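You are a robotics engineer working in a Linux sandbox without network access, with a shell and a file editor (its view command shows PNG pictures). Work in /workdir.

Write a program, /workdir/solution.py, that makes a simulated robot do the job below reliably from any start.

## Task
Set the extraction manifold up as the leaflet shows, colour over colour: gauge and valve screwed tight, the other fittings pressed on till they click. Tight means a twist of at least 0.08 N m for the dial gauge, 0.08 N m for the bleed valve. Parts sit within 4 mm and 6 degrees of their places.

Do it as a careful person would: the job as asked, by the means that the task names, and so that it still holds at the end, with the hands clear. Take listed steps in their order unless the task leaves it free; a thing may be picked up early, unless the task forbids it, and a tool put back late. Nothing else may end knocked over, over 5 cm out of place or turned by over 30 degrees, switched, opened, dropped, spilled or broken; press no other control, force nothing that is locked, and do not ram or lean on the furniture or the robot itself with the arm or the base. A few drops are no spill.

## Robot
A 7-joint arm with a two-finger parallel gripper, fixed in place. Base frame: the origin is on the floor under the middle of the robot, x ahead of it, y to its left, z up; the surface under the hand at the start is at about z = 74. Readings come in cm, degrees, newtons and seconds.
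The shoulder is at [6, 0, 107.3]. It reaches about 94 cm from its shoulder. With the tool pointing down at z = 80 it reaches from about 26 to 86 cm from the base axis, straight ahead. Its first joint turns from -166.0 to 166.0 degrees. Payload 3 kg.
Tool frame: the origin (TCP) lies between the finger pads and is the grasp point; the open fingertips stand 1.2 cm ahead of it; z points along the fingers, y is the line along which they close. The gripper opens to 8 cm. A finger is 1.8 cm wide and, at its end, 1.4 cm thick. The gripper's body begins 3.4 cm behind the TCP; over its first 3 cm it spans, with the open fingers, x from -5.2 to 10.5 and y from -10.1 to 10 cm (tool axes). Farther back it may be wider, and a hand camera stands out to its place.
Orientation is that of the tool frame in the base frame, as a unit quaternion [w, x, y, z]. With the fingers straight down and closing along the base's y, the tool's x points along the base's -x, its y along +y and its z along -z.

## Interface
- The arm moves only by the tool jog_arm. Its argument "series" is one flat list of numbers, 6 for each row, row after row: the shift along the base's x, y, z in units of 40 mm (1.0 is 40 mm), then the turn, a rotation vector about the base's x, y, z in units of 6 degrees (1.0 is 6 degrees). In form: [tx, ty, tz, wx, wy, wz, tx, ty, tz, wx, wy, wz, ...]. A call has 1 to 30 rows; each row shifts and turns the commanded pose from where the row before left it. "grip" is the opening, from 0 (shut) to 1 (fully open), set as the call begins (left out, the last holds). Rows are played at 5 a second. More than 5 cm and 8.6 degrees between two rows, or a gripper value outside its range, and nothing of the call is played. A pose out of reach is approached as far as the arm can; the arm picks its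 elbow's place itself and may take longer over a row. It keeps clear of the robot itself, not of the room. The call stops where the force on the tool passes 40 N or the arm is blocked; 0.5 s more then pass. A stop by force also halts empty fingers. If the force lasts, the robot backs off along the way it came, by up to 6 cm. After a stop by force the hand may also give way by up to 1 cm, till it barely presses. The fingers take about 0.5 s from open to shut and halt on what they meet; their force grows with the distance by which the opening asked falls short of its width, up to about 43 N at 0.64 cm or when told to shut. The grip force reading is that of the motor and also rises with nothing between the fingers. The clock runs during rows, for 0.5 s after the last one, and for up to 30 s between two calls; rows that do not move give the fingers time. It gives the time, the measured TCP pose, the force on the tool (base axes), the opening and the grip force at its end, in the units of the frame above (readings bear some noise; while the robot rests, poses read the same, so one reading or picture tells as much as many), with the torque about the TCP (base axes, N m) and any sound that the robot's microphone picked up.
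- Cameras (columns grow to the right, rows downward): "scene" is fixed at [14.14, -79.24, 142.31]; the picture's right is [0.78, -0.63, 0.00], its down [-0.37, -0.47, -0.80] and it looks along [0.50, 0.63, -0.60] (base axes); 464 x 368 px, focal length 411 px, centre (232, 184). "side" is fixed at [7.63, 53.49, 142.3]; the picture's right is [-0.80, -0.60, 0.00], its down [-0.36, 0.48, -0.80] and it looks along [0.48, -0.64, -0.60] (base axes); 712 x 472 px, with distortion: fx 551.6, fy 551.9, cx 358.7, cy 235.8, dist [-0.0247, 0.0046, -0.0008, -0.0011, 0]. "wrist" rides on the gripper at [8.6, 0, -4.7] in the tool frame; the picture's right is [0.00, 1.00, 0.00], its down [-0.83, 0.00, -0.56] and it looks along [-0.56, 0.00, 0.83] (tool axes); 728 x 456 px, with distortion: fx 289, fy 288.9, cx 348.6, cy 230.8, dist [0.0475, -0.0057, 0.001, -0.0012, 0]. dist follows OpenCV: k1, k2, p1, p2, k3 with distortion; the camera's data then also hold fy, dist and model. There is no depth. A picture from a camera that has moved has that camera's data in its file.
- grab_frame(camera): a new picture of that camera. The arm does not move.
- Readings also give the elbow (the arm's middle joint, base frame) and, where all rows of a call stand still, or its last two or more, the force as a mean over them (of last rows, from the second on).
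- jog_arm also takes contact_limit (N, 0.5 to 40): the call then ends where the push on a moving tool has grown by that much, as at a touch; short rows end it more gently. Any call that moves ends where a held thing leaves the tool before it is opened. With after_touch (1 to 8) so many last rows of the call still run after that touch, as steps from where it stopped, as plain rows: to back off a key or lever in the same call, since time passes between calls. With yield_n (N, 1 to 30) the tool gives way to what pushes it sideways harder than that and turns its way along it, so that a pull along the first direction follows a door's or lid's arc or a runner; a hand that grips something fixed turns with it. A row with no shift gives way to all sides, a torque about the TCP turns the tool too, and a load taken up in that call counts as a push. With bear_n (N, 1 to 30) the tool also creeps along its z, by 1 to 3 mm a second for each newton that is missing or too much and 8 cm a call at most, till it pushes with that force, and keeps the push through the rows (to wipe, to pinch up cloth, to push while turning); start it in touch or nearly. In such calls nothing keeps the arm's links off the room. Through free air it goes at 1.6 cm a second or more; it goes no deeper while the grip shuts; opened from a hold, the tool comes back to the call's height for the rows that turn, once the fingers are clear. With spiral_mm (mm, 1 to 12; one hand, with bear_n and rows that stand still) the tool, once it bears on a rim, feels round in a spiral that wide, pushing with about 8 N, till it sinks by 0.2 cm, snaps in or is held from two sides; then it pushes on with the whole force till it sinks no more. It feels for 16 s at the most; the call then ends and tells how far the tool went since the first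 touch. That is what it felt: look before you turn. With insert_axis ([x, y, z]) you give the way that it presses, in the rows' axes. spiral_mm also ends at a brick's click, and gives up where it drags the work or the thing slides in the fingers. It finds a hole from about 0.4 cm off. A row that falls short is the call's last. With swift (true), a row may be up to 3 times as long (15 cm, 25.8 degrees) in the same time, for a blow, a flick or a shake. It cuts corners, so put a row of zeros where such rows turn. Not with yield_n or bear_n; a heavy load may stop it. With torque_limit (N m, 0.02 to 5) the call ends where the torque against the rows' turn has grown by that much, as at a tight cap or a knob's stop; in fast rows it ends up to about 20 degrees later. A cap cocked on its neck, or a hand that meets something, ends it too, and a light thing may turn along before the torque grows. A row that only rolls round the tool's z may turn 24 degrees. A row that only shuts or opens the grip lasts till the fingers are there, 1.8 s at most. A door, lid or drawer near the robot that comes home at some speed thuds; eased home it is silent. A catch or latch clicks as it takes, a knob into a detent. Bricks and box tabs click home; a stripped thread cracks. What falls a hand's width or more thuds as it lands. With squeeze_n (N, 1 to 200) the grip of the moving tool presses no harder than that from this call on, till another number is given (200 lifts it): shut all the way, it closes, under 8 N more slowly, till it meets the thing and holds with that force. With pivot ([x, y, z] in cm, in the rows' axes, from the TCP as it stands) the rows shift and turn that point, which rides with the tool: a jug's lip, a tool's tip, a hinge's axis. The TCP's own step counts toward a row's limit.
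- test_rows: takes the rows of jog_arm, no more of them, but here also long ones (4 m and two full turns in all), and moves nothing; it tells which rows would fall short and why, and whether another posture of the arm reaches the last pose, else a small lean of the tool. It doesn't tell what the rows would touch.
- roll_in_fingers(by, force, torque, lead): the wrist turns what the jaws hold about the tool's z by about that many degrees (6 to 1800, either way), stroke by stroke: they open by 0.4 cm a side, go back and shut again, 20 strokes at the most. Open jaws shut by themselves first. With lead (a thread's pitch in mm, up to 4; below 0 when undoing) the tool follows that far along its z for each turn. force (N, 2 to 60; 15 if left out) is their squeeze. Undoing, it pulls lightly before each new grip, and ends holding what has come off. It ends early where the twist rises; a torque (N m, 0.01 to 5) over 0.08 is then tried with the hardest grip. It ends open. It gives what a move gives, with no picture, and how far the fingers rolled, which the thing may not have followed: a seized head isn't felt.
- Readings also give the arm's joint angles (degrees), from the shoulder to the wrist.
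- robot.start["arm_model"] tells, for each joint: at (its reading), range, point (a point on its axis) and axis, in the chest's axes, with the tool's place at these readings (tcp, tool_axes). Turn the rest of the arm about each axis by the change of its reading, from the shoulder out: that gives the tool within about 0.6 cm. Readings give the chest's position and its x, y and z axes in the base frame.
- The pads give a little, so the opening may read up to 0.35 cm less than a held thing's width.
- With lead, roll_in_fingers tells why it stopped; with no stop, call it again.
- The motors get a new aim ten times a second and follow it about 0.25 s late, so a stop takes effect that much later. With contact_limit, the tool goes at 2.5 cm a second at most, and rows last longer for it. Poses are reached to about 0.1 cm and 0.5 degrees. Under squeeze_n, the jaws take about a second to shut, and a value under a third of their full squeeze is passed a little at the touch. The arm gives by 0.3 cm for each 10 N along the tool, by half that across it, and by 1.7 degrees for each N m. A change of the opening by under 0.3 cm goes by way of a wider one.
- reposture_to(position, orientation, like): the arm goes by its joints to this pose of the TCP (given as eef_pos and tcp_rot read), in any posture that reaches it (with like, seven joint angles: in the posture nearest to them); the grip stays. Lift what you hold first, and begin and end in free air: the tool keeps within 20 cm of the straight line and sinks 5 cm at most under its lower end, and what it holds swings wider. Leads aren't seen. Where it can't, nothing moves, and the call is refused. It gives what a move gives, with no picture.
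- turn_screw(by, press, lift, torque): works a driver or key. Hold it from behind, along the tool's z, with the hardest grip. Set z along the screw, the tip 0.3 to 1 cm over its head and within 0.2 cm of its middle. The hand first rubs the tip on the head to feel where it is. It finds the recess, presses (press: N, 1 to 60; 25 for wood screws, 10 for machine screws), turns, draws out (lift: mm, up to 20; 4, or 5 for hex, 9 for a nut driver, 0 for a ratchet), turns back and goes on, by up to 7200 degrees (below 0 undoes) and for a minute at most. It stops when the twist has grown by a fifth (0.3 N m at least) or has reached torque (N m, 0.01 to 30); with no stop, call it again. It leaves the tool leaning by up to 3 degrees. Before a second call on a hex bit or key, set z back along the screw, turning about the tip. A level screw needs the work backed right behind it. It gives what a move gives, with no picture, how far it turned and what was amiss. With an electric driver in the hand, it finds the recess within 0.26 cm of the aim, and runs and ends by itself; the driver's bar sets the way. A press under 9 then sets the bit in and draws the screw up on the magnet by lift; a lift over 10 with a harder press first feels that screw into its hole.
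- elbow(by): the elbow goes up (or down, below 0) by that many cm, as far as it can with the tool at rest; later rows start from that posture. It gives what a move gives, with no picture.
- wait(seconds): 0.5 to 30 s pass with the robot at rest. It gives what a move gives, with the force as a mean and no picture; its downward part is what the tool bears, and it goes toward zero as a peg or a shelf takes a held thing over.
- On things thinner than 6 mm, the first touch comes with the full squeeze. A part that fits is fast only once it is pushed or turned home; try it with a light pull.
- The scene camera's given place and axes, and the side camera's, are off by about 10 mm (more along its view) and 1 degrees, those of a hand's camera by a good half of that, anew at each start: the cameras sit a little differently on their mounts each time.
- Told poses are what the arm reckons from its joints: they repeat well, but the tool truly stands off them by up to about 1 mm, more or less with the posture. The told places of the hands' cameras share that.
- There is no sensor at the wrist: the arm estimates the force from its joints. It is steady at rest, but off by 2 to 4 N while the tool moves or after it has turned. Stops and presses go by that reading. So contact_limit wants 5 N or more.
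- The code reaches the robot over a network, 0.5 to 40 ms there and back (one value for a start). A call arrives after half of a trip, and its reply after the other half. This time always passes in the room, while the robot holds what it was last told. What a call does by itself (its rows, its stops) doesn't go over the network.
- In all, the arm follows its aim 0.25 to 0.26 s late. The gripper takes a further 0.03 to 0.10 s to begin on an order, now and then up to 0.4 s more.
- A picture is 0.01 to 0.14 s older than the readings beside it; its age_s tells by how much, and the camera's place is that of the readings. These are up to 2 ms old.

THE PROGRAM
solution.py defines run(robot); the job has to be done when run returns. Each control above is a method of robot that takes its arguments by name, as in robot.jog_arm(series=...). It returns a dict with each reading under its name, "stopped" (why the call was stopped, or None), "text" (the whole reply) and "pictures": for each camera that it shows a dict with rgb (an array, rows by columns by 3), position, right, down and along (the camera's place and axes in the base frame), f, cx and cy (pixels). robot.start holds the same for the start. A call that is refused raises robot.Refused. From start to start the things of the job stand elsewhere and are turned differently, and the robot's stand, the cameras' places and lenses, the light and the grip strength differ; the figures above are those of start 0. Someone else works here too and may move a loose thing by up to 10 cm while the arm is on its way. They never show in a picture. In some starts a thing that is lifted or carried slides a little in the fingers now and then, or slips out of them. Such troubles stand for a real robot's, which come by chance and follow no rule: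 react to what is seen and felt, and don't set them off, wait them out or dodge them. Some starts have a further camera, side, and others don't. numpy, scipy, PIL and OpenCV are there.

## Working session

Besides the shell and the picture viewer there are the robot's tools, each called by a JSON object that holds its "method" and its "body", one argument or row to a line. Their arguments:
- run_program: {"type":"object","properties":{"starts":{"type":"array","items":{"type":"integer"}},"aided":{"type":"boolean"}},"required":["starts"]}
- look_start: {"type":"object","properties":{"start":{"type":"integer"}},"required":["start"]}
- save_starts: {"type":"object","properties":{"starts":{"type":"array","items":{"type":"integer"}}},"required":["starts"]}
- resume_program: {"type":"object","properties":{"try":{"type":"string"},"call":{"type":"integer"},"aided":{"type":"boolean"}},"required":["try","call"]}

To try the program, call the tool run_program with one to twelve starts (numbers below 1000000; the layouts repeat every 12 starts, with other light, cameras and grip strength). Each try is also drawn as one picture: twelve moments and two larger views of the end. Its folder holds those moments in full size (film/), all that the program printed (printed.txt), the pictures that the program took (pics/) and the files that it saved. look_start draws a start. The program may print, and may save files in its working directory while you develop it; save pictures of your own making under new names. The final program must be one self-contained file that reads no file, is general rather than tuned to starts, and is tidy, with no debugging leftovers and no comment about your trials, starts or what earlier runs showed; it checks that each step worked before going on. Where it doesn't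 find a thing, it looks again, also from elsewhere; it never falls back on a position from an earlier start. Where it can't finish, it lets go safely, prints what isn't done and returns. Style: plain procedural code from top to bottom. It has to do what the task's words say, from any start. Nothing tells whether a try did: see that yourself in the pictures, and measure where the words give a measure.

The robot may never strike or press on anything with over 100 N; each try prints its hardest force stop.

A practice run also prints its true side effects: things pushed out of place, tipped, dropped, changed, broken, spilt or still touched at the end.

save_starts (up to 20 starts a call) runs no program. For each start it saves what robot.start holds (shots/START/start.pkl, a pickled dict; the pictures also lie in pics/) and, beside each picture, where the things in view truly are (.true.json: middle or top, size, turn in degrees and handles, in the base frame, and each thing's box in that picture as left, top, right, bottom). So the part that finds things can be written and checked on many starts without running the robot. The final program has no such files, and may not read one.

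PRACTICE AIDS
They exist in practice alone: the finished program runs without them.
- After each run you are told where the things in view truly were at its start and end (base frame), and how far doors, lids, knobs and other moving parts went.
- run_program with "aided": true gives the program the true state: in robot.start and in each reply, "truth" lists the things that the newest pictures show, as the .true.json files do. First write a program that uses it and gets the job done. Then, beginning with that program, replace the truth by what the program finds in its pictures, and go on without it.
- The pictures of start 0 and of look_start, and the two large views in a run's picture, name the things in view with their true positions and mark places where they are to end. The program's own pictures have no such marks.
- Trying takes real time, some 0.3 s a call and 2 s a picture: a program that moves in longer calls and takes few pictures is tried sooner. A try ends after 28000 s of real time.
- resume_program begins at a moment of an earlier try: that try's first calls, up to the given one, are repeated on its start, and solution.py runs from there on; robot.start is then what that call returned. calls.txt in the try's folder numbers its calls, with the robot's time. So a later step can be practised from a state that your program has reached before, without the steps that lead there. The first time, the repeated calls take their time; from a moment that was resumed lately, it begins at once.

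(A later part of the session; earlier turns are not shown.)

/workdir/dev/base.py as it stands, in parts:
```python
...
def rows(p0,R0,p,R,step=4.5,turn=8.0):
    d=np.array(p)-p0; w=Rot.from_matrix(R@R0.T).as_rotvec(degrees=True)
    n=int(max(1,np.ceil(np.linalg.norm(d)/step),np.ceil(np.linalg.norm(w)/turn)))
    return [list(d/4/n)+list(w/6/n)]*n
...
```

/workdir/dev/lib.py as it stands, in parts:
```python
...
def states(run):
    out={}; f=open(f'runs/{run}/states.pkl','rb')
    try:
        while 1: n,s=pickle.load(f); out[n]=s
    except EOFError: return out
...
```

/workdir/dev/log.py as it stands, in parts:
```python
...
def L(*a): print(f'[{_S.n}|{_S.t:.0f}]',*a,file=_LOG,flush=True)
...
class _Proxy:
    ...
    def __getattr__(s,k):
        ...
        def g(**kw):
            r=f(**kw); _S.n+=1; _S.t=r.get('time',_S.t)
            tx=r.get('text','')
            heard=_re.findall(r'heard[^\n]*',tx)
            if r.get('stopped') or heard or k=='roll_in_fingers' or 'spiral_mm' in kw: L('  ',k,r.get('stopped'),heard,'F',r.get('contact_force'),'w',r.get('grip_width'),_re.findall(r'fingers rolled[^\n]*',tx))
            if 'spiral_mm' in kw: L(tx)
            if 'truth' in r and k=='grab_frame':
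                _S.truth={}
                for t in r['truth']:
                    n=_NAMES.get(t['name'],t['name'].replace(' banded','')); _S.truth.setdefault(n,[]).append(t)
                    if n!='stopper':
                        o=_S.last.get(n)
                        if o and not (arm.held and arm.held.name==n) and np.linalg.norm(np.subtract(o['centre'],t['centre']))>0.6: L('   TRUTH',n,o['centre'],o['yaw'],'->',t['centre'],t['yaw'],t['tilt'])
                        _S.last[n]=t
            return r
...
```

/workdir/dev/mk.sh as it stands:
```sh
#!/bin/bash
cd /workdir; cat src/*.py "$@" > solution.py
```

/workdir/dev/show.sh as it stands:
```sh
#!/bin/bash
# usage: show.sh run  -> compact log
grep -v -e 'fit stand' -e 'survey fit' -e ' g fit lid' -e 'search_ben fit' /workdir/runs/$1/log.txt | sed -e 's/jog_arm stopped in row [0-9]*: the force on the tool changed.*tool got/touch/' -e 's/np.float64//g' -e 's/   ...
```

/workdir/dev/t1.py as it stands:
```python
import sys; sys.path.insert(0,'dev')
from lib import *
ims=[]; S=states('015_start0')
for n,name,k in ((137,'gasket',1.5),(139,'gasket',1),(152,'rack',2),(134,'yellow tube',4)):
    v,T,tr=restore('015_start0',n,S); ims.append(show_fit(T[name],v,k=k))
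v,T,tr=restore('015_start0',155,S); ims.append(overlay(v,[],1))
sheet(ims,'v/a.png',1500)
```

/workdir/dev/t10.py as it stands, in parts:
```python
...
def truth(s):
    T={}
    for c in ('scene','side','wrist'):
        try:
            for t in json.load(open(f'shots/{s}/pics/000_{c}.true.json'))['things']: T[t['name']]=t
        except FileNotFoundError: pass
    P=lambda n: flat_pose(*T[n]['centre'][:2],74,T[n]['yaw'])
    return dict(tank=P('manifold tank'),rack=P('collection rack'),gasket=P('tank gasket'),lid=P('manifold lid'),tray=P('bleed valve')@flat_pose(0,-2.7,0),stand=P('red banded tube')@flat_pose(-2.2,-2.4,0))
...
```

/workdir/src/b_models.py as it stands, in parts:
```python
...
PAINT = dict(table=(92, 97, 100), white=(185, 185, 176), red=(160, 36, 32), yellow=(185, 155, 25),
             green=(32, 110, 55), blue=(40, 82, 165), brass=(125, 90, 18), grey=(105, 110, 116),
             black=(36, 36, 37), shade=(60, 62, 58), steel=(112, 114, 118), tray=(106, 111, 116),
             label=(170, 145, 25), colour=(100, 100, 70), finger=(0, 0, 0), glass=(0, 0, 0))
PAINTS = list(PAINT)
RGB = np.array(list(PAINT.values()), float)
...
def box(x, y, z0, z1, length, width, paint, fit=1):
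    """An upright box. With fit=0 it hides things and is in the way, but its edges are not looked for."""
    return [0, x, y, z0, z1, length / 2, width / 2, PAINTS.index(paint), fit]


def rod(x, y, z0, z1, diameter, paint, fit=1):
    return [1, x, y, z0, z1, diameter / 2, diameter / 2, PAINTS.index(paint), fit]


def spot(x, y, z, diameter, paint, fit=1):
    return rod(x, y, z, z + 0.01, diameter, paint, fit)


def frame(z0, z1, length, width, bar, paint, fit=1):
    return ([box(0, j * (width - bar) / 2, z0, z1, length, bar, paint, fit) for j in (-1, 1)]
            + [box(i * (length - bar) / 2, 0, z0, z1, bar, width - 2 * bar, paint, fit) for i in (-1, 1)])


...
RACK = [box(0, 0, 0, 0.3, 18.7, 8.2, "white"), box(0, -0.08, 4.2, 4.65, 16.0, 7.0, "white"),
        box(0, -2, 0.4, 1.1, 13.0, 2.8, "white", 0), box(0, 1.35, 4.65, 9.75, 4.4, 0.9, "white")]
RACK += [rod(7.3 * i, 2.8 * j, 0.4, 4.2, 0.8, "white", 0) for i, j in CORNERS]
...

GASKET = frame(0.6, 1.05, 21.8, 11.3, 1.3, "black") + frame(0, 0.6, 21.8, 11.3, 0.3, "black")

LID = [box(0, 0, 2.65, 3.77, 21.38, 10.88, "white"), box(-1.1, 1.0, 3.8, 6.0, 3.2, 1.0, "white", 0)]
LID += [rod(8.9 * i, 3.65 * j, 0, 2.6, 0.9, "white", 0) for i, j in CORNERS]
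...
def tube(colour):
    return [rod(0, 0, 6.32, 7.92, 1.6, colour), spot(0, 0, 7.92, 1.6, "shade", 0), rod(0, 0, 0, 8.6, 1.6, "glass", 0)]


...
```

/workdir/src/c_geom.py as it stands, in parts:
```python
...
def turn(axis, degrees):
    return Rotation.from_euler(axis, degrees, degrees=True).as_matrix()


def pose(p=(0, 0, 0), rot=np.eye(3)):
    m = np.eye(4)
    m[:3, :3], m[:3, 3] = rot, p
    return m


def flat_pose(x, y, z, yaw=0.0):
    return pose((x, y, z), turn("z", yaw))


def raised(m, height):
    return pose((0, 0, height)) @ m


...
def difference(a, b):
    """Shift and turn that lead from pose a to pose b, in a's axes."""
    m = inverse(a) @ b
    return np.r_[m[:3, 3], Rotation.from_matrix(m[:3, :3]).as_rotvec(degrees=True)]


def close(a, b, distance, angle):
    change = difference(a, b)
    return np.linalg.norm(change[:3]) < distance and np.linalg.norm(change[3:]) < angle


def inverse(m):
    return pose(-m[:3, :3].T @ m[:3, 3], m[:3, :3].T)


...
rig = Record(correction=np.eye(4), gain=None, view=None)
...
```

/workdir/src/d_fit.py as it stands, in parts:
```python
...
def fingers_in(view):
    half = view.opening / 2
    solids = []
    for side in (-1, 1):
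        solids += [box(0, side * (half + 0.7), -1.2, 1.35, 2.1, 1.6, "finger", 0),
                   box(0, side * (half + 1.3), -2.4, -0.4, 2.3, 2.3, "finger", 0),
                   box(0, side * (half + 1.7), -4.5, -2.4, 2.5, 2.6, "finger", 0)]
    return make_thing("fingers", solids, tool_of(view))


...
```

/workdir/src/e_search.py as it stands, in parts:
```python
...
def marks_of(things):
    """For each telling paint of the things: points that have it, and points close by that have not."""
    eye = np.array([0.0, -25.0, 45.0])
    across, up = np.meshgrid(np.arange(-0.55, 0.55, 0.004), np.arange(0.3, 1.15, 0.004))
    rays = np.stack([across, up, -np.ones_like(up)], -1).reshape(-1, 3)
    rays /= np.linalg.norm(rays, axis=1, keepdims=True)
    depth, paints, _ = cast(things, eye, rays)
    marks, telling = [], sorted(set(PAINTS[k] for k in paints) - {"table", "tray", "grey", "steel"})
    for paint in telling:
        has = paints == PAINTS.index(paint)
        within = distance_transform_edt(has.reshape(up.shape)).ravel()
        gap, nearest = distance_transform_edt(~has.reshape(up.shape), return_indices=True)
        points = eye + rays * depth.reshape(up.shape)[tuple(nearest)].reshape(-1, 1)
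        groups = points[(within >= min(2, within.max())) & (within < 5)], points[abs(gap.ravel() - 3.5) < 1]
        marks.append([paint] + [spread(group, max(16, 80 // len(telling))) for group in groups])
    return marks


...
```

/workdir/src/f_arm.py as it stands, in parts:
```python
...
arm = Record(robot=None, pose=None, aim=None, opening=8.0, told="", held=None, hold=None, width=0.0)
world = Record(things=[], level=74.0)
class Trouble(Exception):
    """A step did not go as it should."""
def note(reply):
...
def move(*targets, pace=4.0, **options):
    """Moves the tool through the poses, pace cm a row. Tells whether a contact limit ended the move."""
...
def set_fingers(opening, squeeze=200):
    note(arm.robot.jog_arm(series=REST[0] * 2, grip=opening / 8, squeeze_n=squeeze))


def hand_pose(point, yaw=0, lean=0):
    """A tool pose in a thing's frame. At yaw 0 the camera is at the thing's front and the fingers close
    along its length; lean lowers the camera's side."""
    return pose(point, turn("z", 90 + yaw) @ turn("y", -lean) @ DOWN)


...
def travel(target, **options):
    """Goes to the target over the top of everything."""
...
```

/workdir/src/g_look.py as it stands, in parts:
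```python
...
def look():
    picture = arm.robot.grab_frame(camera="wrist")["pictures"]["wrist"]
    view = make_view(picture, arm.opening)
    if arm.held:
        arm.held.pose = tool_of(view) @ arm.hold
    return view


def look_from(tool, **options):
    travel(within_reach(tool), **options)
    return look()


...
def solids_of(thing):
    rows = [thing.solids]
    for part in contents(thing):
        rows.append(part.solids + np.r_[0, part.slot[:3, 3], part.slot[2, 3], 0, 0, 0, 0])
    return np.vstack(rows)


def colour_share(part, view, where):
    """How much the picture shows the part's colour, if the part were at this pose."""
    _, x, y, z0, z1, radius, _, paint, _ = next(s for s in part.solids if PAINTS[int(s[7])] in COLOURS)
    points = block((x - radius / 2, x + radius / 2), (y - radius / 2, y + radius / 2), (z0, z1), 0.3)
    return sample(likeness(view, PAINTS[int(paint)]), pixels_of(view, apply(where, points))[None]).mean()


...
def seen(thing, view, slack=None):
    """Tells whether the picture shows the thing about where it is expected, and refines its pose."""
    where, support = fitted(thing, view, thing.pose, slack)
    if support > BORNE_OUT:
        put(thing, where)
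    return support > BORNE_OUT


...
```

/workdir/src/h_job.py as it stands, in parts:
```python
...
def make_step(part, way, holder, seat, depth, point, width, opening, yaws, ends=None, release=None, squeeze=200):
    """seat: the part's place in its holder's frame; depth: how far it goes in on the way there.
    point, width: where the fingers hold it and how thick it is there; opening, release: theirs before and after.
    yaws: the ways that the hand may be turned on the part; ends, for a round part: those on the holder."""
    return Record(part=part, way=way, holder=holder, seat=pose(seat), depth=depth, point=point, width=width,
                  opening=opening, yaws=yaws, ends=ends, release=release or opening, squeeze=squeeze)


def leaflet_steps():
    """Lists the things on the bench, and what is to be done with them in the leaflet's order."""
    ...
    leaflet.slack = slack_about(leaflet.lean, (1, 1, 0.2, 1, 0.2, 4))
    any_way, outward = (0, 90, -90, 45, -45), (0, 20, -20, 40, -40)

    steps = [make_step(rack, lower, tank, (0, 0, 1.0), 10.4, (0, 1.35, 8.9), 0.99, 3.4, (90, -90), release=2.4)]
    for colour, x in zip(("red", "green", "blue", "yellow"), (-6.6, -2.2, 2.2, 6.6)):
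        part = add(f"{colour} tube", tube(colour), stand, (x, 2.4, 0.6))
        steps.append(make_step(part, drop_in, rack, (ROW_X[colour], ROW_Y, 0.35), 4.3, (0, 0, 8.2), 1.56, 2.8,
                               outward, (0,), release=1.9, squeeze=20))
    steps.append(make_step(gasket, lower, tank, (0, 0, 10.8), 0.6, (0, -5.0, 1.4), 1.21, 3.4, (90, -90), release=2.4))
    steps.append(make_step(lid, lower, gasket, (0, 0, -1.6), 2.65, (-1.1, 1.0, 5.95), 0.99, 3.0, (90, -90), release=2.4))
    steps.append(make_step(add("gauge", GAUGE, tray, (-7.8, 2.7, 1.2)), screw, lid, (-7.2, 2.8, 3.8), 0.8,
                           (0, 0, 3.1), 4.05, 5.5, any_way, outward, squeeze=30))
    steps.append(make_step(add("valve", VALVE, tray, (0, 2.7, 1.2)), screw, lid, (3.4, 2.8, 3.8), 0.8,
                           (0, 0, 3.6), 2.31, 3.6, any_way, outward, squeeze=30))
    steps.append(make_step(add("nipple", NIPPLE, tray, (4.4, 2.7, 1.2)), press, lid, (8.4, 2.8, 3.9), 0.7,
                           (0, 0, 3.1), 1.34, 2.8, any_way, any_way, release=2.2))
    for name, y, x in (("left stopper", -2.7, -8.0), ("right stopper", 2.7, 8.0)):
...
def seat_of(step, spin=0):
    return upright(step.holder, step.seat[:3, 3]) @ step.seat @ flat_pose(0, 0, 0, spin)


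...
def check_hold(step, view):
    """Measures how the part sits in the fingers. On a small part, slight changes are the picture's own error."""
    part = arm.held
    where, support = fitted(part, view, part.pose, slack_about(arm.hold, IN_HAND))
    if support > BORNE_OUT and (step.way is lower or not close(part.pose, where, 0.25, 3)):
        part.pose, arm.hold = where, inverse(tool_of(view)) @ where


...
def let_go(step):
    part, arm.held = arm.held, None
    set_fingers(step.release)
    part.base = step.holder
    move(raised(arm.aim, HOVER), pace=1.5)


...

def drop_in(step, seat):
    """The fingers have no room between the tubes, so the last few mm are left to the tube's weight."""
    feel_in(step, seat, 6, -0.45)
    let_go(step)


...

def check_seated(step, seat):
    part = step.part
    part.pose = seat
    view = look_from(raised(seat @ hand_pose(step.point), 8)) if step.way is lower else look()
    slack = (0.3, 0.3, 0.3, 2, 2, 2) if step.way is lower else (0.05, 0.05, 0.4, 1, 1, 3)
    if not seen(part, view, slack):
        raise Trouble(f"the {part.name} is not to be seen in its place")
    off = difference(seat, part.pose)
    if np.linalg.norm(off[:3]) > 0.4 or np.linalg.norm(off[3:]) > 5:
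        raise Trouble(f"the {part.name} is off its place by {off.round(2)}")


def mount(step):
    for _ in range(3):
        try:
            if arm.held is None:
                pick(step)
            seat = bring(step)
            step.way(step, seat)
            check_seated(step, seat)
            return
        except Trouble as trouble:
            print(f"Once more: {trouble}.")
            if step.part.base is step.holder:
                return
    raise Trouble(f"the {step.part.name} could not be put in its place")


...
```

View /workdir/v/a.png

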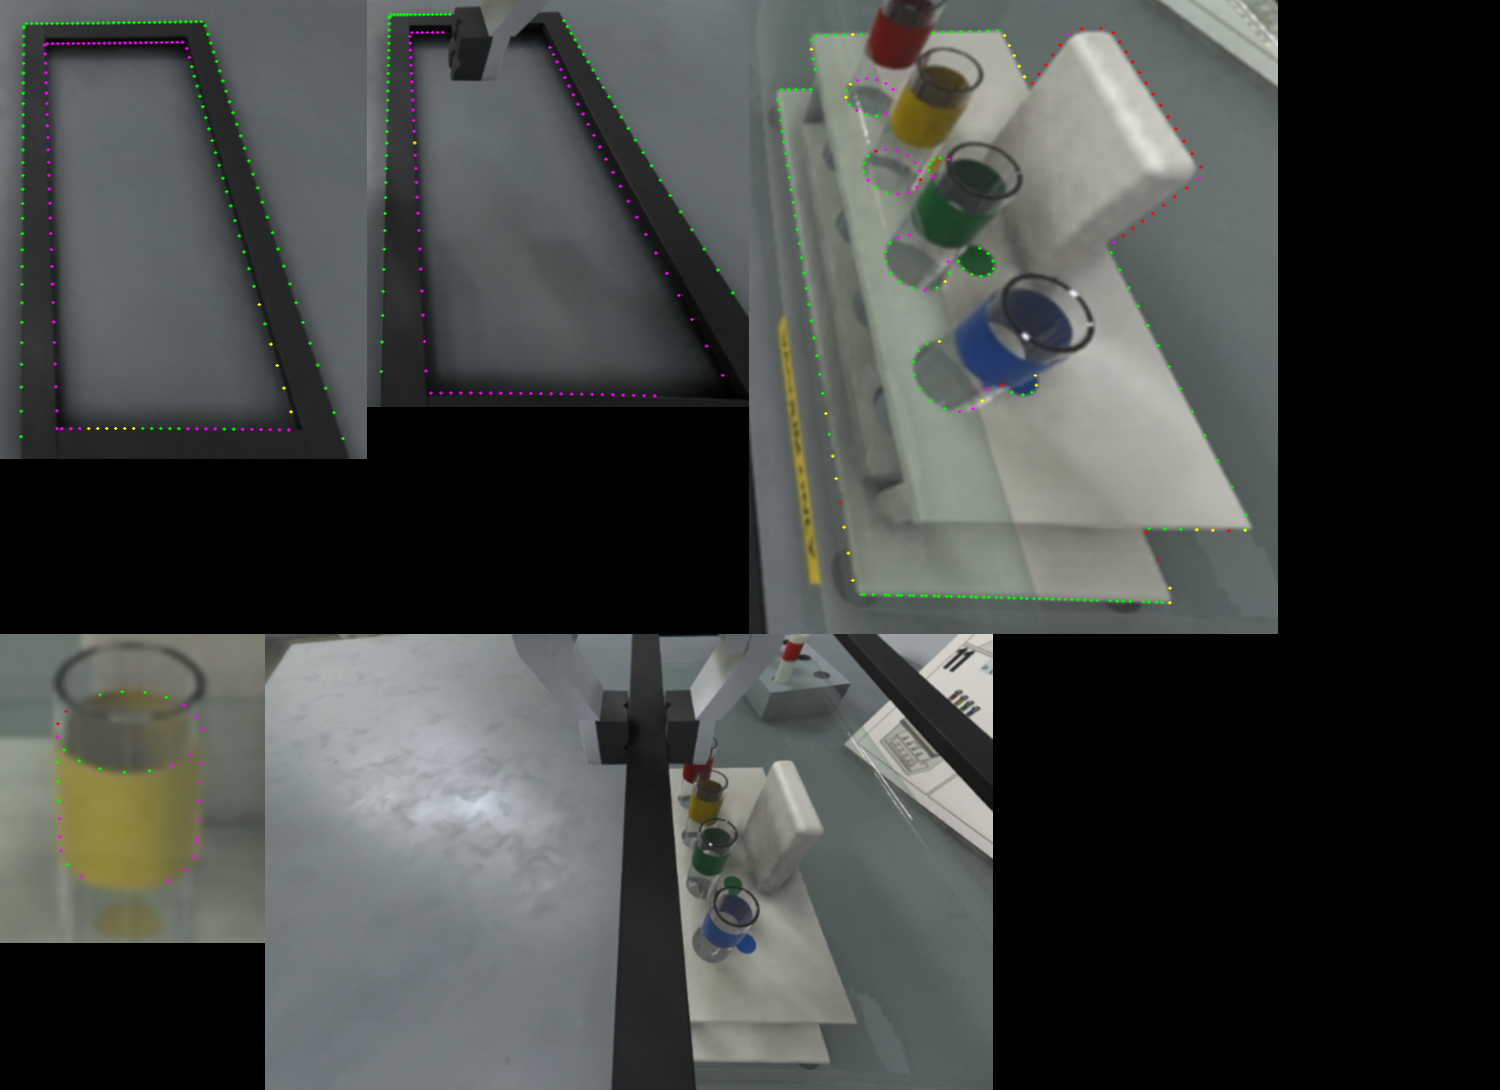

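```bash
cd /workdir && sed -i 's/finger=(0, 0, 0)/vague=(0, 0, 0)/' src/b_models.py && sed -i 's/"finger"/"vague"/g' src/d_fit.py && python3 - <<'EOF'
def sub(fn,a,b,cnt=1):
    s=open(fn).read(); assert a in s,(fn,a); open(fn,'w').write(s.replace(a,b,cnt))
m='src/b_models.py'
sub(m,'box(0, 1.35, 4.65, 9.75, 4.4, 0.9, "white")]','box(0, 1.35, 4.65, 9.75, 4.4, 0.9, "white", 0)]')
sub(m,''', rod(0, 0, 0, 8.6, 1.6, "glass", 0)]''',''',
            rod(0, 0, 0, 8.6, 1.6, "glass", 0), spot(0, 0, 4.4, 2.2, "vague", 0)]''')
sub(m,'''frame(0, 0.6, 21.8, 11.3, 0.3, "black")
''','''frame(0, 0.6, 21.8, 11.3, 0.3, "black")
GASKET_SHADOW = [box(0, 0, 0, 0.01, 21.2, 10.7, "vague", 0)]
''')
sub(m,'PAINTS = list(PAINT)','PAINTS = list(PAINT)  # glass hides nothing; edges that border on something vague are not used')
sub('src/e_search.py','{"table", "tray", "grey", "steel"}','{"table", "tray", "grey", "steel", "vague"}')
g='src/g_look.py'
sub(g,'''    rows = [thing.solids]
''','''    rows = [thing.solids]
    if thing.name == "gasket" and thing.base is None and thing is not arm.held:
        rows.append(GASKET_SHADOW)
''')
h='src/h_job.py'
s=open(h).read()
s=s.replace('step.way is lower','step.big')
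s=s.replace('''release=release or opening, squeeze=squeeze)''','''release=release or opening, squeeze=squeeze,
                  big=part.base is None)''')
s=s.replace('''make_step(gasket, lower, tank, (0, 0, 10.8), 0.6, (0, -5.0, 1.4), 1.21, 3.4, (90, -90), release=2.4)''','''make_step(gasket, hook_on, tank, (0, 0, 10.8), 0.6, (2.5, -5.0, 1.65), 1.21, 3.4, (90,), release=2.4)''')
s=s.replace('''def drop_in(''','''def hook_on(step, seat):
    """The gasket's lip has only 1 mm to spare round the tank, so it is hooked over one corner first,
    drawn up against the two walls there, and then laid flat."""
    corner = (10.6, -5.35, 0)
    tipped = pose(corner, turn("y", 1.5) @ turn("x", 3)) @ pose(np.negative(corner))
    over, hooked, drawn, flat = (seat @ pose((out, -out, z)) @ tip @ inverse(arm.hold) for out, z, tip in (
        (0.4, 1.2, tipped), (0.4, 0.15, tipped), (-0.25, 0.15, tipped), (-0.25, 0.05, np.eye(4))))
    travel(over)
    for target in hooked, drawn, flat:
        move(target, pace=0.2, contact_limit=12)
    move(raised(seat @ inverse(arm.hold), -0.2), pace=0.1, contact_limit=6)
    if arm.held.pose[2, 3] - seat[2, 3] > 0.25:
        raise Trouble("the gasket does not go over the rim")
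    let_go(step)


def drop_in(''')
a=s.index('def check_seated'); b=s.index('def mount')
s=s[:a]+'''def check_seated(step, seat):
    part = step.part
    part.pose = seat
    view = look_from(raised(seat @ hand_pose(step.point), 10)) if step.big else look()
    slack = (0.3, 0.3, 0.3, 2, 2, 2) if step.big else (0.05, 0.05, 0.4, 1, 1, 3)
    if not seen(part, view, slack) and not (step.way is drop_in and colour_share(part, view, seat) > 0.6):
        raise Trouble(f"the {part.name} is not to be seen in its place")
    if not close(seat, part.pose, 0.45, 5):
        raise Trouble(f"the {part.name} is off its place")


'''+s[b:]
open(h,'w').write(s)
sub('dev/log.py',"            if 'spiral_mm' in kw: L(tx)\n","            if 'spiral_mm' in kw or (arm.held and abs(r.get('grip_width',arm.width)-arm.width)>0.08): L('TEXT',tx.replace('\\n',' | '))\n")
EOF
sed -i 's/for n,name,k in .*/for n,name,k in ((137,"gasket",1.5),(139,"gasket",1),(152,"rack",2),(134,"yellow tube",4)):/' dev/t1.py; echo "v,T,tr=restore('015_start0',134,S); print(colour_share(T['yellow tube'],v,T['yellow tube'].pose))" >> dev/t1.py; python3 dev/t1.py; dev/mk.sh dev/log.py
```

```text
gasket 1.0 [ 0.075  0.006 -0.02   0.008 -0.017 -0.008]
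gasket 1.0 [-0.075 -0.01  -0.001 -0.002 -0.001 -0.016]
rack 0.94 [ 0.043 -0.01  -0.033 -0.04   0.023 -0.033]
yellow tube 0.23 [ 0.008  0.094  0.007 -0.06   0.101 -0.001]
0.7465497
```

{"method": "run_program", "body": {
  "starts": [0,10],
  "aided": true
}}

```text
start 0: the program ran to its end; ended at 352 s after 276 calls; force stops 0; side effects: none; picture: runs/016_start0/film.png
truly, at the start (base frame, cm): manifold tank middle [61.6, -10.0, 79.7], turned -110.0 degrees; collection rack middle [69.9, 18.8, 78.9], turned -88.0 degrees; tank gasket middle [56.4, 15.0, 74.5], turned -99.0 degrees; manifold lid middle [70.5, -36.2, 77.0], turned -108.0 degrees; red banded tube middle [85.6, 14.4, 78.9], turned -101.0 degrees; yellow banded tube middle [87.2, 23.1, 78.9], turned -101.0 degrees; green banded tube middle [84.8, 10.1, 78.9], turned -101.0 degrees; blue banded tube middle [86.4, 18.8, 78.9], turned -101.0 degrees; dial gauge middle [55.3, -33.6, 77.1], turned -113.0 degrees; bleed valve middle [52.3, -40.8, 76.9], turned -113.0 degrees; hose nipple middle [50.6, -44.8, 77.4], turned -113.0 degrees; port stopper middle [43.9, -46.8, 76.5], turned -113.0 degrees; port stopper middle [48.9, -48.9, 76.5], turned -113.0 degrees; red stopcock middle [48.6, -34.5, 77.2], turned -113.0 degrees; yellow stopcock middle [45.2, -42.6, 77.2], turned -113.0 degrees; green stopcock middle [50.3, -30.4, 77.2], turned -113.0 degrees
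truly, at the end (base frame, cm): manifold tank middle [61.6, -10.0, 79.7], turned -110.0 degrees; collection rack middle [61.6, -9.9, 79.9], turned -110.0 degrees; tank gasket middle [61.8, -10.0, 85.3], turned -110.0 degrees; manifold lid middle [61.7, -10.0, 86.3], turned -110.0 degrees; red banded tube middle [61.3, -4.8, 79.7], turned -109.0 degrees; yellow banded tube middle [60.3, -7.6, 79.7], turned -96.0 degrees; green banded tube middle [59.3, -10.7, 79.7], turned -92.0 degrees; blue banded tube middle [58.1, -13.7, 79.7], turned -126.0 degrees; dial gauge middle [53.7, -38.2, 78.7], turned 76.0 degrees; bleed valve middle [52.1, -41.1, 77.1], turned -113.0 degrees; hose nipple middle [50.6, -44.8, 77.4], turned -113.0 degrees; port stopper middle [43.9, -46.8, 76.5], turned -113.0 degrees; port stopper middle [48.9, -48.9, 76.5], turned -113.0 degrees; red stopcock middle [48.6, -34.5, 77.2], turned -113.0 degrees; yellow stopcock middle [45.2, -42.6, 77.2], turned -113.0 degrees; green stopcock middle [50.3, -30.4, 77.2], turned -113.0 degrees
Once more: the green tube does not go into its place.
Once more: the lid does not go into its place.
Once more: the gauge slipped out of the fingers.
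Once more: the gauge is nowhere to be seen.
Once more: the gauge is nowhere to be seen.
Stopped: the gauge could not be put in its place. Not done: gauge, valve, nipple, left stopper, right stopper, red stopcock, yellow stopcock, green stopcock, blue stopcock, red cartridge, yellow cartridge, green cartridge, blue cartridge.

start 10: the program ran to its end; ended at 226 s after 175 calls; force stops 0; side effects: spe gasket is still touched; picture: runs/016_start10/film.png
truly, at the start (base frame, cm): manifold tank middle [61.6, -9.6, 79.7], turned -100.0 degrees; collection rack middle [69.9, 13.5, 78.9], turned -91.0 degrees; tank gasket middle [53.8, 15.4, 74.5], turned -92.0 degrees; manifold lid middle [70.2, -35.1, 77.0], turned -85.0 degrees; red banded tube middle [85.3, 12.7, 78.9], turned -118.0 degrees; yellow banded tube middle [89.5, 20.5, 78.9], turned -118.0 degrees; green banded tube middle [83.2, 8.8, 78.9], turned -118.0 degrees; blue banded tube middle [87.4, 16.6, 78.9], turned -118.0 degrees; dial gauge middle [43.5, -16.0, 77.1], turned -67.0 degrees; bleed valve middle [46.5, -23.2, 76.9], turned -67.0 degrees; hose nipple middle [48.2, -27.2, 77.4], turned -67.0 degrees; port stopper middle [44.9, -33.4, 76.5], turned -67.0 degrees; port stopper middle [49.9, -31.3, 76.5], turned -67.0 degrees; red stopcock middle [39.5, -21.3, 77.2], turned -67.0 degrees; yellow stopcock middle [42.8, -29.5, 77.2], turned -67.0 degrees; green stopcock middle [37.8, -17.3, 77.2], turned -67.0 degrees
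truly, at the end (base frame, cm): manifold tank middle [61.6, -9.6, 79.7], turned -100.0 degrees; collection rack middle [61.8, -9.5, 79.9], turned -99.0 degrees; tank gasket middle [61.7, -9.5, 88.5], turned -99.0 degrees; manifold lid middle [70.2, -35.1, 77.0], turned -85.0 degrees; red banded tube middle [60.6, -4.5, 79.7], turned -101.0 degrees; yellow banded tube middle [60.1, -7.7, 79.7], turned -140.0 degrees; green banded tube middle [59.5, -10.7, 79.7], turned -100.0 degrees; blue banded tube middle [58.9, -13.9, 79.7], turned -119.0 degrees; dial gauge middle [43.5, -16.0, 77.1], turned -67.0 degrees; bleed valve middle [46.5, -23.2, 76.9], turned -67.0 degrees; hose nipple middle [48.2, -27.2, 77.4], turned -67.0 degrees; port stopper middle [44.9, -33.4, 76.5], turned -67.0 degrees; port stopper middle [49.9, -31.3, 76.5], turned -67.0 degrees; red stopcock middle [39.5, -21.3, 77.2], turned -67.0 degrees; yellow stopcock middle [42.8, -29.5, 77.2], turned -67.0 degrees; green stopcock middle [37.8, -17.3, 77.2], turned -67.0 degrees
Once more: the gasket does not go over the rim.
Once more: the gasket does not go over the rim.
Once more: the gasket does not go over the rim.
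Stopped: the gasket could not be put in its place. Not done: gasket, lid, gauge, valve, nipple, left stopper, right stopper, red stopcock, yellow stopcock, green stopcock, blue stopcock, red cartridge, yellow cartridge, green cartridge, blue cartridge.
```

```bash
cd /workdir; dev/show.sh 016_start0 | sed -n '/mount green tube/,/mount blue tube/p' | head -24; dev/show.sh 016_start0 | sed -n '/mount gasket/,/search_bench gauge/p' | grep -v touch; grep TEXT runs/016_start0/log.txt | cut -c1-600; dev/show.sh 016_start10 | sed -n '/mount gasket/,$p' | head -18
```

```text
[64|95] mount green tube
[64|95] grasp heading -37 lean 7 room 1.46 ((20.000000000000004), (0.2617406284933306))
[66|99] still_ther fit green tube 0.68 d [-0.21 -0.02 -0.01 0.14 -0.77 0. ] err [-0.03 -0.04 0.14] yaw 0.6 tilt 0.6/0
[68|100] still_ther fit green tube 0.82 d [-0. 0.01 -0.01 0.07 -0.05 -0. ] err [-0.03 -0.03 0.13] yaw 0.6 tilt 0.7/0
[73|107] pick fit green tube 0.83 d [ 0.03 0.12 -0.03 -0.11 0.03 0.01] err [0.01 0.08 0.09] yaw 0.7 tilt 0.3/0
[74|109] picked w 1.5
[77|112] stays fit rack 0.97 d [-0.03 -0.01 -0.01 0.06 0.03 -0.02] err [-0.02 0.01 0.05] yaw 0.4 tilt 0.5/0
[79|114] bring fit green tube 0.66 d [ 0.01 0.08 0.06 0.52 -0.15 -0.11] err [-0.03 0.11 0.13] yaw 0.4 tilt 0.8/0
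[79|114] stays fit rack 0.82 d [-0.01 0.02 0.03 0. -0.01 -0.01] err [-0.02 0.02 0.07] yaw 0.4 tilt 0.5/0
[81|116] touch [] F [-0.2, -0.1, -1.2] w 1.5 []
[81|116] sink 3.82 lateral [0.08 0.04]
[83|118] touch [] F [-0.6, 0.5, 2.9] w 1.5 []
[83|118] sink 3.85 lateral [-0.07 -0.01]
[85|120] touch [] F [-0.3, 0.7, 0.3] w 1.5 []
[85|120] sink 4.36 lateral [ 0.06 -0.05]
[87|122] touch [] F [-1.2, -0.7, 0.3] w 1.5 []
[87|122] sink 4.08 lateral [-0.05 0.03]
[89|124] touch [] F [-1.2, -0.3, 1.8] w 1.5 []
[89|124] sink 4.36 lateral [ 0.01 -0.01]
[91|126] touch [] F [1.2, -0.5, 2.4] w 1.5 []
[91|126] sink 4.31 lateral [ 0.05 -0.01]
[94|131] touch [] F [-0.1, 1.0, 2.7] w 1.5 []
[94|131] sink 4.37 lateral [-0.01 -0.04]
[97|132] stays fit rack 0.96 d [ 0.08 -0.27 -0. 0.05 0.02 0.07] err [-0.04 0.03 0.07] yaw 0.5 tilt 0.5/0
[157|204] mount gasket
[157|204] grasp heading 66 lean 0 room 0.56 (0, 0.3)
[160|210] stays fit gasket 1.00 d [ 0.05 0. -0.03 -0. -0.05 -0.01] err [-0.04 0.06 0.12] yaw 0.1 tilt 0.0/0
[162|211] stays fit gasket 0.71 d [-0.06 0.02 0.01 0. -0.02 -0.04] err [-0.1 0.07 0.13] yaw 0.0 tilt 0.1/0
[167|217] pick fit gasket 0.64 d [-0.04 -0.01 0.03 0.38 -0.02 0.24] err [0. 0.04 0.1 ] yaw 0.2 tilt 0.1/0
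[168|218] picked w 1.19
[171|222] stays fit rack 0.89 d [ 0.03 -0.06 -0.06 -0.02 -0.02 0.09] err [-0.06 -0.03 0.03] yaw 0.3 tilt 0.6/0
[174|225] bring fit gasket 0.68 d [ 0.01 0. -0.02 0.13 -0.07 -0.09] err [-0. 0.03 0.03] yaw 0.4 tilt 0.2/0
[174|225] bring fit tank 0.00 d [0. 0. 0. 0. 0. 0.] err [0.01 0.13 0.14] yaw 0.4 tilt 0.0/0
[183|239] TRUTH gasket [61.8, -10.0, 87.2] -110.0 -> [61.8, -10.0, 85.3] -110.0 0
[183|239] check_seat fit gasket 0.88 d [-0.18 0.04 0.03 0.3 -0.32 -0.13] err [-0.11 -0.02 0.17] yaw 0.2 tilt 0.4/0
[183|239] mount lid
[183|239] grasp heading 98 lean 0 room 3.15 (0, 0.3)
[185|243] stays fit lid 0.89 d [ 0.02 -0.02 0.01 0.01 -0.04 -0.03] err [-0.08 0.02 -0. ] yaw -0.3 tilt 0.2/0
[187|245] stays fit lid 0.88 d [ 0.01 0. 0.03 -0.02 -0.05 0.02] err [-0.07 0.02 0.03] yaw -0.2 tilt 0.2/0
[192|250] pick fit lid 0.65 d [ 0.03 0.03 0.1 -0.55 0.07 -0.02] err [-0.1 -0.04 0.06] yaw -0.4 tilt 0.1/0
[193|252] picked w 0.99
[197|258] stays fit gasket 0.94 d [ 0.06 0.02 -0.01 -0.07 0.06 0.12] err [-0.04 0. 0.16] yaw 0.3 tilt 0.3/0
[200|261] bring fit lid 0.63 d [ 0.01 -0. -0. -0.08 -0.05 0.03] err [0.01 0. 0.04] yaw 0.3 tilt 0.2/0
[200|261] bring fit gasket 0.00 d [0. 0. 0. 0. 0. 0.] err [-0.04 0. 0.16] yaw 0.3 tilt 0.3/0
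[202|263] sink 2.02 lateral [ 0.02 -0.01]
[204|266] sink 2.02 lateral [-0. 0.02]
[206|268] sink 2.07 lateral [0.02 0.03]
[208|270] sink 2.27 lateral [0.03 0.01]
[210|272] sink 1.92 lateral [-0.01 -0.04]
[212|275] sink 2.3 lateral [ 0.02 -0.02]
[214|277] sink 2.4 lateral [-0.08 -0.05]
[218|282] stays fit gasket 0.76 d [ 0.03 -0.01 -0.04 -0.12 0.12 0.07] err [-0.01 -0.01 0.12] yaw 0.4 tilt 0.2/0
[221|285] bring fit lid 0.63 d [ 0.02 -0. 0.01 -0. -0.22 0.01] err [-0.02 0.01 0.05] yaw -0.4 tilt 0.5/0
[221|285] bring fit gasket 0.00 d [0. 0. 0. 0. 0. 0.] err [-0.01 -0.01 0.12] yaw 0.4 tilt 0.2/0
[223|287] sink 1.98 lateral [-0.01 -0.09]
[225|290] sink 2.09 lateral [0.01 0.05]
[227|292] sink 2.08 lateral [0.07 0.04]
[229|294] sink 2.29 lateral [-0.07 0. ]
[231|297] sink 0.13 lateral [0.06 0.03]
[235|303] TRUTH lid [61.8, -10.0, 90.1] -109.0 -> [61.7, -10.0, 86.3] -110.0 0
[235|303] check_seat fit lid 0.96 d [ 0.02 -0.04 0.03 -0.25 0.13 0.08] err [-0.01 0.06 0. ] yaw 0.5 tilt 0.3/0
[235|303] mount gauge
[235|303] grasp heading 9 lean 0 room 1.1 ((1.2722218725854067e-14), 0.3)
[237|306] still_ther fit tray 0.94 d [-0.01 -0. 0.01 0. 0.06 0.01] 
[237|306] still_ther fit gauge 1.00 d [-0. 0. 0.01 0.21 0.12 0. ] err [-0.07 0.01 0.06] yaw 0.5 tilt 0.3/0
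[239|308] still_ther fit tray 0.79 d [-0.01 -0.03 0.01 -0.06 0.02 0. ] 
[239|308] still_ther fit gauge 0.91 d [ 0.01 0. 0. -0.02 -0.14 -0. ] err [-0.08 -0.02 0.07] yaw 0.5 tilt 0.2/0
[244|314] pick fit gauge 0.97 d [-0.02 -0.01 -0.03 -0.09 0.1 0.03] err [0.02 0.02 0.07] yaw 0.4 tilt 0.1/0
[245|316] picked w 4.03
[247|318] jog_arm stopped in row 7: the held thing left the tool; the commanded pose is now the measured one ['heard: thud'] F [-0.2, 0.6, 2.1] w 0.0 
[247|318] TEXT time: 317.7 | eef_pos: [57.57, -27.7, 94.94] | tcp_rot: [0.004, 0.189, 0.982, -0.001] | contact_force: [-0.2, 0.6, 2.1] | moment: [-0.0
[247|318] ! bring gauge the gauge slipped out of the fingers
[247|318] grasp heading 4 lean 0 room 5.88 ((1.2722218725854067e-14), 0.3)
[249|319] TRUTH gauge [55.3, -33.6, 85.1] -113.0 -> [53.7, -38.2, 78.7] 76.0 127
[249|319] stays fit gauge 0.00 d [-0.11 0.07 0. -0.11 -0.2 0. ] err [-11.25 -0.13 15.09] yaw 172.2 tilt 0.4/127
[249|319] search_bench gauge
[247|318] TEXT time: 317.7 | eef_pos: [57.57, -27.7, 94.94] | tcp_rot: [0.004, 0.189, 0.982, -0.001] | contact_force: [-0.2, 0.6, 2.1] | moment: [-0.01, -0.21, -0.18] | grip_width: 0.0 | grasp_force: 0.1 | joint angles: [-16.4, 14.9, -12.3, 118.6, 4.4, 46.5, -9.5] | elbow: [20.82, -6.19, 135.81] | joints allow a turn about the tool's z of: [130.0, -210.0] | chest position: [-0.01, 0.01, 107.32] | chest axes: [[1.0, 0.0001, 0.0], [-0.0001, 1.0, 0.0001], [0.0, -0.0001, 1.0]] | heard: thud | stopped in row 7: the held thing left the tool; the commanded pose is now the measured one
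[129|173] mount gasket
[129|173] grasp heading 73 lean 0 room 0.5 (0, 0.3)
[132|178] stays fit gasket 0.90 d [ 0.03 -0.35 0. -0.05 -0.01 0.1 ] err [-0.03 0.07 0.03] yaw -0.1 tilt 0.0/0
[134|180] stays fit gasket 1.00 d [-0.04 -0.02 0.06 -0.07 0.03 0. ] err [-0.07 0.05 0.09] yaw -0.1 tilt 0.1/0
[139|186] pick fit gasket 1.00 d [ 0.1 -0. -0.01 0.05 -0.11 -0.22] err [0.03 0.07 0.04] yaw -0.1 tilt 0.0/0
[140|187] picked w 1.23
[143|191] stays fit rack 0.91 d [-0.06 0.02 -0.08 -0.03 0.05 -0.13] err [-0.03 0.06 -0.09] yaw -0.5 tilt 0.4/0
[146|193] bring fit gasket 1.00 d [-0.01 -0. -0. 0.05 0.06 0.07] err [0.06 0.03 0.04] yaw 0.3 tilt 0.1/0
[146|193] bring fit tank 0.00 d [0. 0. 0. 0. 0. 0.] err [0.02 0.04 0.06] yaw 0.4 tilt 0.0/0
[151|200] touch [] F [-1.9, -0.2, 0.2] w 1.23 []
[155|204] stays fit rack 0.88 d [-0.02 -0.02 -0. -0.03 0.03 0.01] err [-0.04 0.04 -0.09] yaw -0.5 tilt 0.4/0
[158|206] bring fit gasket 1.00 d [-0.01 -0.01 0.01 0.1 0.03 0.17] err [-0.01 0.02 -0.04] yaw -0.5 tilt 0.3/0
[158|206] bring fit tank 0.00 d [0. 0. 0. 0. 0. 0.] err [0.02 0.04 0.06] yaw 0.4 tilt 0.0/0
[163|213] touch [] F [-0.8, -1.6, 1.4] w 1.23 []
[166|216] stays fit rack 0.93 d [ 0. 0.01 -0.02 -0.03 0.03 0.07] err [-0.04 0.05 -0.12] yaw -0.4 tilt 0.3/0
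[169|218] bring fit gasket 1.00 d [-0.01 0.01 0.05 0.1 0.55 -0.01] err [-0.02 -0.01 0.07] yaw 0.4 tilt 0.5/0
[169|218] bring fit tank 0.00 d [0. 0. 0. 0. 0. 0.] err [0.02 0.04 0.06] yaw 0.4 tilt 0.0/0
[174|225] touch [] F [-1.3, -0.3, 1.4] w 1.23 []
```

```bash
cd /workdir && cat > dev/resume.py <<'EOF'


def resume_state(robot,run,n,width=None):
    """restores the program's world as it was at look n of a run"""
    S={}; f=open(f'/workdir/runs/{run}/states.pkl','rb')
    try:
        while 1: k,s=_pk.load(f); S[k]=s
    except EOFError: pass
    s=S[n]; arm.robot=_Proxy(robot); steps=leaflet_steps(); T={t.name:t for t in world.things}
    for k,(p,sl,b) in s['things'].items(): T[k].pose,T[k].slot,T[k].base=p,sl,T.get(b)
    rig.correction=s['corr']; rig.gain=s['gain']; world.level=s['level']; _S.n=n
    arm.held=T.get(s['held']); arm.hold=s['hold']
    note(arm.robot.wait(seconds=0.5)); arm.aim=arm.pose; arm.width=arm.opening
    return {st.part.name:st for st in steps},T
def tru(name):
    look(); t=_S.truth.get(name,[{}])[0]; return t.get('centre'),t.get('yaw'),t.get('tilt')
def rest_force():
    r=arm.robot.wait(seconds=0.5); return np.array(r['contact_force']),np.array(r['moment'])
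EOF
python3 - <<'EOF'
import pickle
# embed states so that the experiment needs no file at run time
import base64,zlib
def embed(run,n,fn):
    f=open(f'/workdir/runs/{run}/states.pkl','rb'); S={}
    try:
        while 1: k,s=pickle.load(f); S[k]=s
    except EOFError: pass
    s=S[n]; s.pop('truth'); open(fn,'w').write("\nimport base64,zlib\n_STATE=_pk.loads(zlib.decompress(base64.b64decode(%r)))\n"%base64.b64encode(zlib.compress(pickle.dumps(s))))
EOF
cat > dev/embed.py <<'EOF'
import pickle,base64,zlib,sys
run,n=sys.argv[1],int(sys.argv[2])
f=open(f'/workdir/runs/{run}/states.pkl','rb'); S={}
try:
    while 1: k,s=pickle.load(f); S[k]=s
except EOFError: pass
s=S[n]; s.pop('truth'); open('/workdir/dev/state.py','w').write("\nimport base64,zlib\n_N=%d\n_STATE=_pk.loads(zlib.decompress(base64.b64decode(%r)))\n"%(n,base64.b64encode(zlib.compress(pickle.dumps(s)))))
EOF
python3 - <<'EOF'
s=open('/workdir/dev/resume.py').read()
a=s.index('    S={}; f=open'); b=s.index('arm.robot=_Proxy')
s=s[:a]+'    s=_STATE; n=_N; '+s[b:]
s=s.replace('def resume_state(robot,run,n,width=None):','def resume_state(robot):')
open('/workdir/dev/resume.py','w').write(s)
EOF
cat > dev/x.py <<'EOF'
def run(robot):
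    ST,T=resume_state(robot); step=ST['gasket']; check_hold(step,look()); seat=seat_of(step)
    def rep(w):
        F,M=rest_force(); print(w,difference(seat,arm.held.pose),'F',F@seat[:3,:3],'M',M@seat[:3,:3],tru('gasket'),_S.truth['tank'][0]['centre'],_S.truth['tank'][0]['tilt'])
    corner = (10.6, -5.35, 0)
    tipped = pose(corner, turn("y", 1.5) @ turn("x", 3)) @ pose(np.negative(corner))
    P=[seat @ pose((out, -out, z)) @ tip @ inverse(arm.hold) for out, z, tip in ((0.4, 1.2, tipped), (0.4, 0.15, tipped), (-0.25, 0.15, tipped), (-0.25, 0.05, np.eye(4)))]
    travel(P[0]); rep('over')
    for p in P[1:]: move(p,pace=0.2,contact_limit=12); rep('step')
    move(seat@inverse(arm.hold),pace=0.1); rep('nominal')
    move(raised(seat@inverse(arm.hold),-0.2),pace=0.1); rep('down')
    part=arm.held; arm.held=None; set_fingers(2.4); move(raised(arm.aim,5)); print(tru('gasket'))
EOF
python3 dev/embed.py 016_start10 146; dev/mk.sh dev/log.py dev/state.py dev/resume.py dev/x.py
```

```text
(no output)
```

{"method": "resume_program", "body": {
  "try": "016_start10",
  "call": 146,
  "aided": true
}}

```text
start 10: the program ran to its end; ended at 212 s after 23 calls; force stops 0; side effects: none; picture: runs/017_start10/film.png
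truly, at the start (base frame, cm): manifold tank middle [61.6, -9.6, 79.7], turned -100.0 degrees; collection rack middle [69.9, 13.5, 78.9], turned -91.0 degrees; tank gasket middle [53.8, 15.4, 74.5], turned -92.0 degrees; manifold lid middle [70.2, -35.1, 77.0], turned -85.0 degrees; red banded tube middle [85.3, 12.7, 78.9], turned -118.0 degrees; yellow banded tube middle [89.5, 20.5, 78.9], turned -118.0 degrees; green banded tube middle [83.2, 8.8, 78.9], turned -118.0 degrees; blue banded tube middle [87.4, 16.6, 78.9], turned -118.0 degrees; dial gauge middle [43.5, -16.0, 77.1], turned -67.0 degrees; bleed valve middle [46.5, -23.2, 76.9], turned -67.0 degrees; hose nipple middle [48.2, -27.2, 77.4], turned -67.0 degrees; port stopper middle [44.9, -33.4, 76.5], turned -67.0 degrees; port stopper middle [49.9, -31.3, 76.5], turned -67.0 degrees; red stopcock middle [39.5, -21.3, 77.2], turned -67.0 degrees; yellow stopcock middle [42.8, -29.5, 77.2], turned -67.0 degrees; green stopcock middle [37.8, -17.3, 77.2], turned -67.0 degrees
truly, at the end (base frame, cm): manifold tank middle [61.6, -9.6, 79.7], turned -100.0 degrees; collection rack middle [61.8, -9.5, 79.9], turned -99.0 degrees; tank gasket middle [61.7, -9.5, 85.3], turned -99.0 degrees; manifold lid middle [70.2, -35.1, 77.0], turned -85.0 degrees; red banded tube middle [60.6, -4.5, 79.7], turned -101.0 degrees; yellow banded tube middle [60.1, -7.7, 79.7], turned -140.0 degrees; green banded tube middle [59.5, -10.7, 79.7], turned -100.0 degrees; blue banded tube middle [58.9, -13.9, 79.7], turned -119.0 degrees; dial gauge middle [43.5, -16.0, 77.1], turned -67.0 degrees; bleed valve middle [46.5, -23.2, 76.9], turned -67.0 degrees; hose nipple middle [48.2, -27.2, 77.4], turned -67.0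 degrees; port stopper middle [44.9, -33.4, 76.5], turned -67.0 degrees; port stopper middle [49.9, -31.3, 76.5], turned -67.0 degrees; red stopcock middle [39.5, -21.3, 77.2], turned -67.0 degrees; yellow stopcock middle [42.8, -29.5, 77.2], turned -67.0 degrees; green stopcock middle [37.8, -17.3, 77.2], turned -67.0 degrees
over [ 0.35 -0.42  1.77  2.98  1.42  0.23] F [-2.5  -0.22 -1.4 ] M [ 0.06 -0.24  0.05] ([61.1, -9.9, 87.1], -99.0, 3) [61.6, -9.6, 79.7] 0
step [ 0.35 -0.44  0.7   2.98  1.42  0.23] F [0.47 1.4  1.5 ] M [-0.26 -0.   -0.23] ([61.1, -9.9, 86.0], -99.0, 3) [61.6, -9.6, 79.7] 0
step [-0.11  0.08  0.65  2.83  1.24 -0.09] F [ 4.91 -6.27 -1.1 ] M [0.39 0.23 0.05] ([61.7, -9.5, 86.0], -99.0, 3) [61.6, -9.6, 79.7] 0
step [-0.09  0.1   0.28  0.26 -0.03 -0.  ] F [ 5.48 -4.25  5.4 ] M [-0.16 -0.06 -0.12] ([61.7, -9.5, 85.6], -100.0, 0) [61.6, -9.6, 79.7] 0
nominal [-0.1   0.09  0.29  0.42 -0.02  0.07] F [-0.86  0.87  6.3 ] M [-0.25 -0.05 -0.31] ([61.7, -9.5, 85.6], -99.0, 0) [61.6, -9.6, 79.7] 0
down [-0.09  0.09  0.28  0.26 -0.03  0.07] F [-1.07 -0.28 11.3 ] M [-0.26 -0.1  -0.14] ([61.7, -9.5, 85.6], -99.0, 0) [61.6, -9.6, 79.7] 0
([61.7, -9.5, 85.3], -99.0, 0)
```

```bash
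cd /workdir && cat > dev/x.py <<'EOF'
def run(robot):
    ST,T=resume_state(robot); step=ST['lid']; check_hold(step,look()); seat=seat_of(step)
    def rep(w,t=True):
        F,M=rest_force(); print(w,difference(seat,arm.held.pose),'F',F@seat[:3,:3],'M',M@seat[:3,:3],*((tru('lid'),_S.truth.get('tank',[{}])[0].get('centre')) if t else ()))
    at=lambda x,y,z,yaw=0: seat@flat_pose(x,y,z,yaw)@inverse(arm.hold)
    for z in (3.0,2.4,2.1,1.9,1.7,1.4,1.0,0.5):
        move(at(0,0,z),pace=0.3); rep(z)
    for d in ((1,0),(-1,0),(0,1),(0,-1)):
        for k in (0.15,0.3,0.45): move(at(d[0]*k,d[1]*k,0.5),pace=0.2); rep((d,k),False)
        move(at(0,0,0.5))
    move(at(0,0,-0.2),pace=0.2); rep('down')
EOF
python3 dev/embed.py 016_start0 200; dev/mk.sh dev/log.py dev/state.py dev/resume.py dev/x.py
```

```text
(no output)
```

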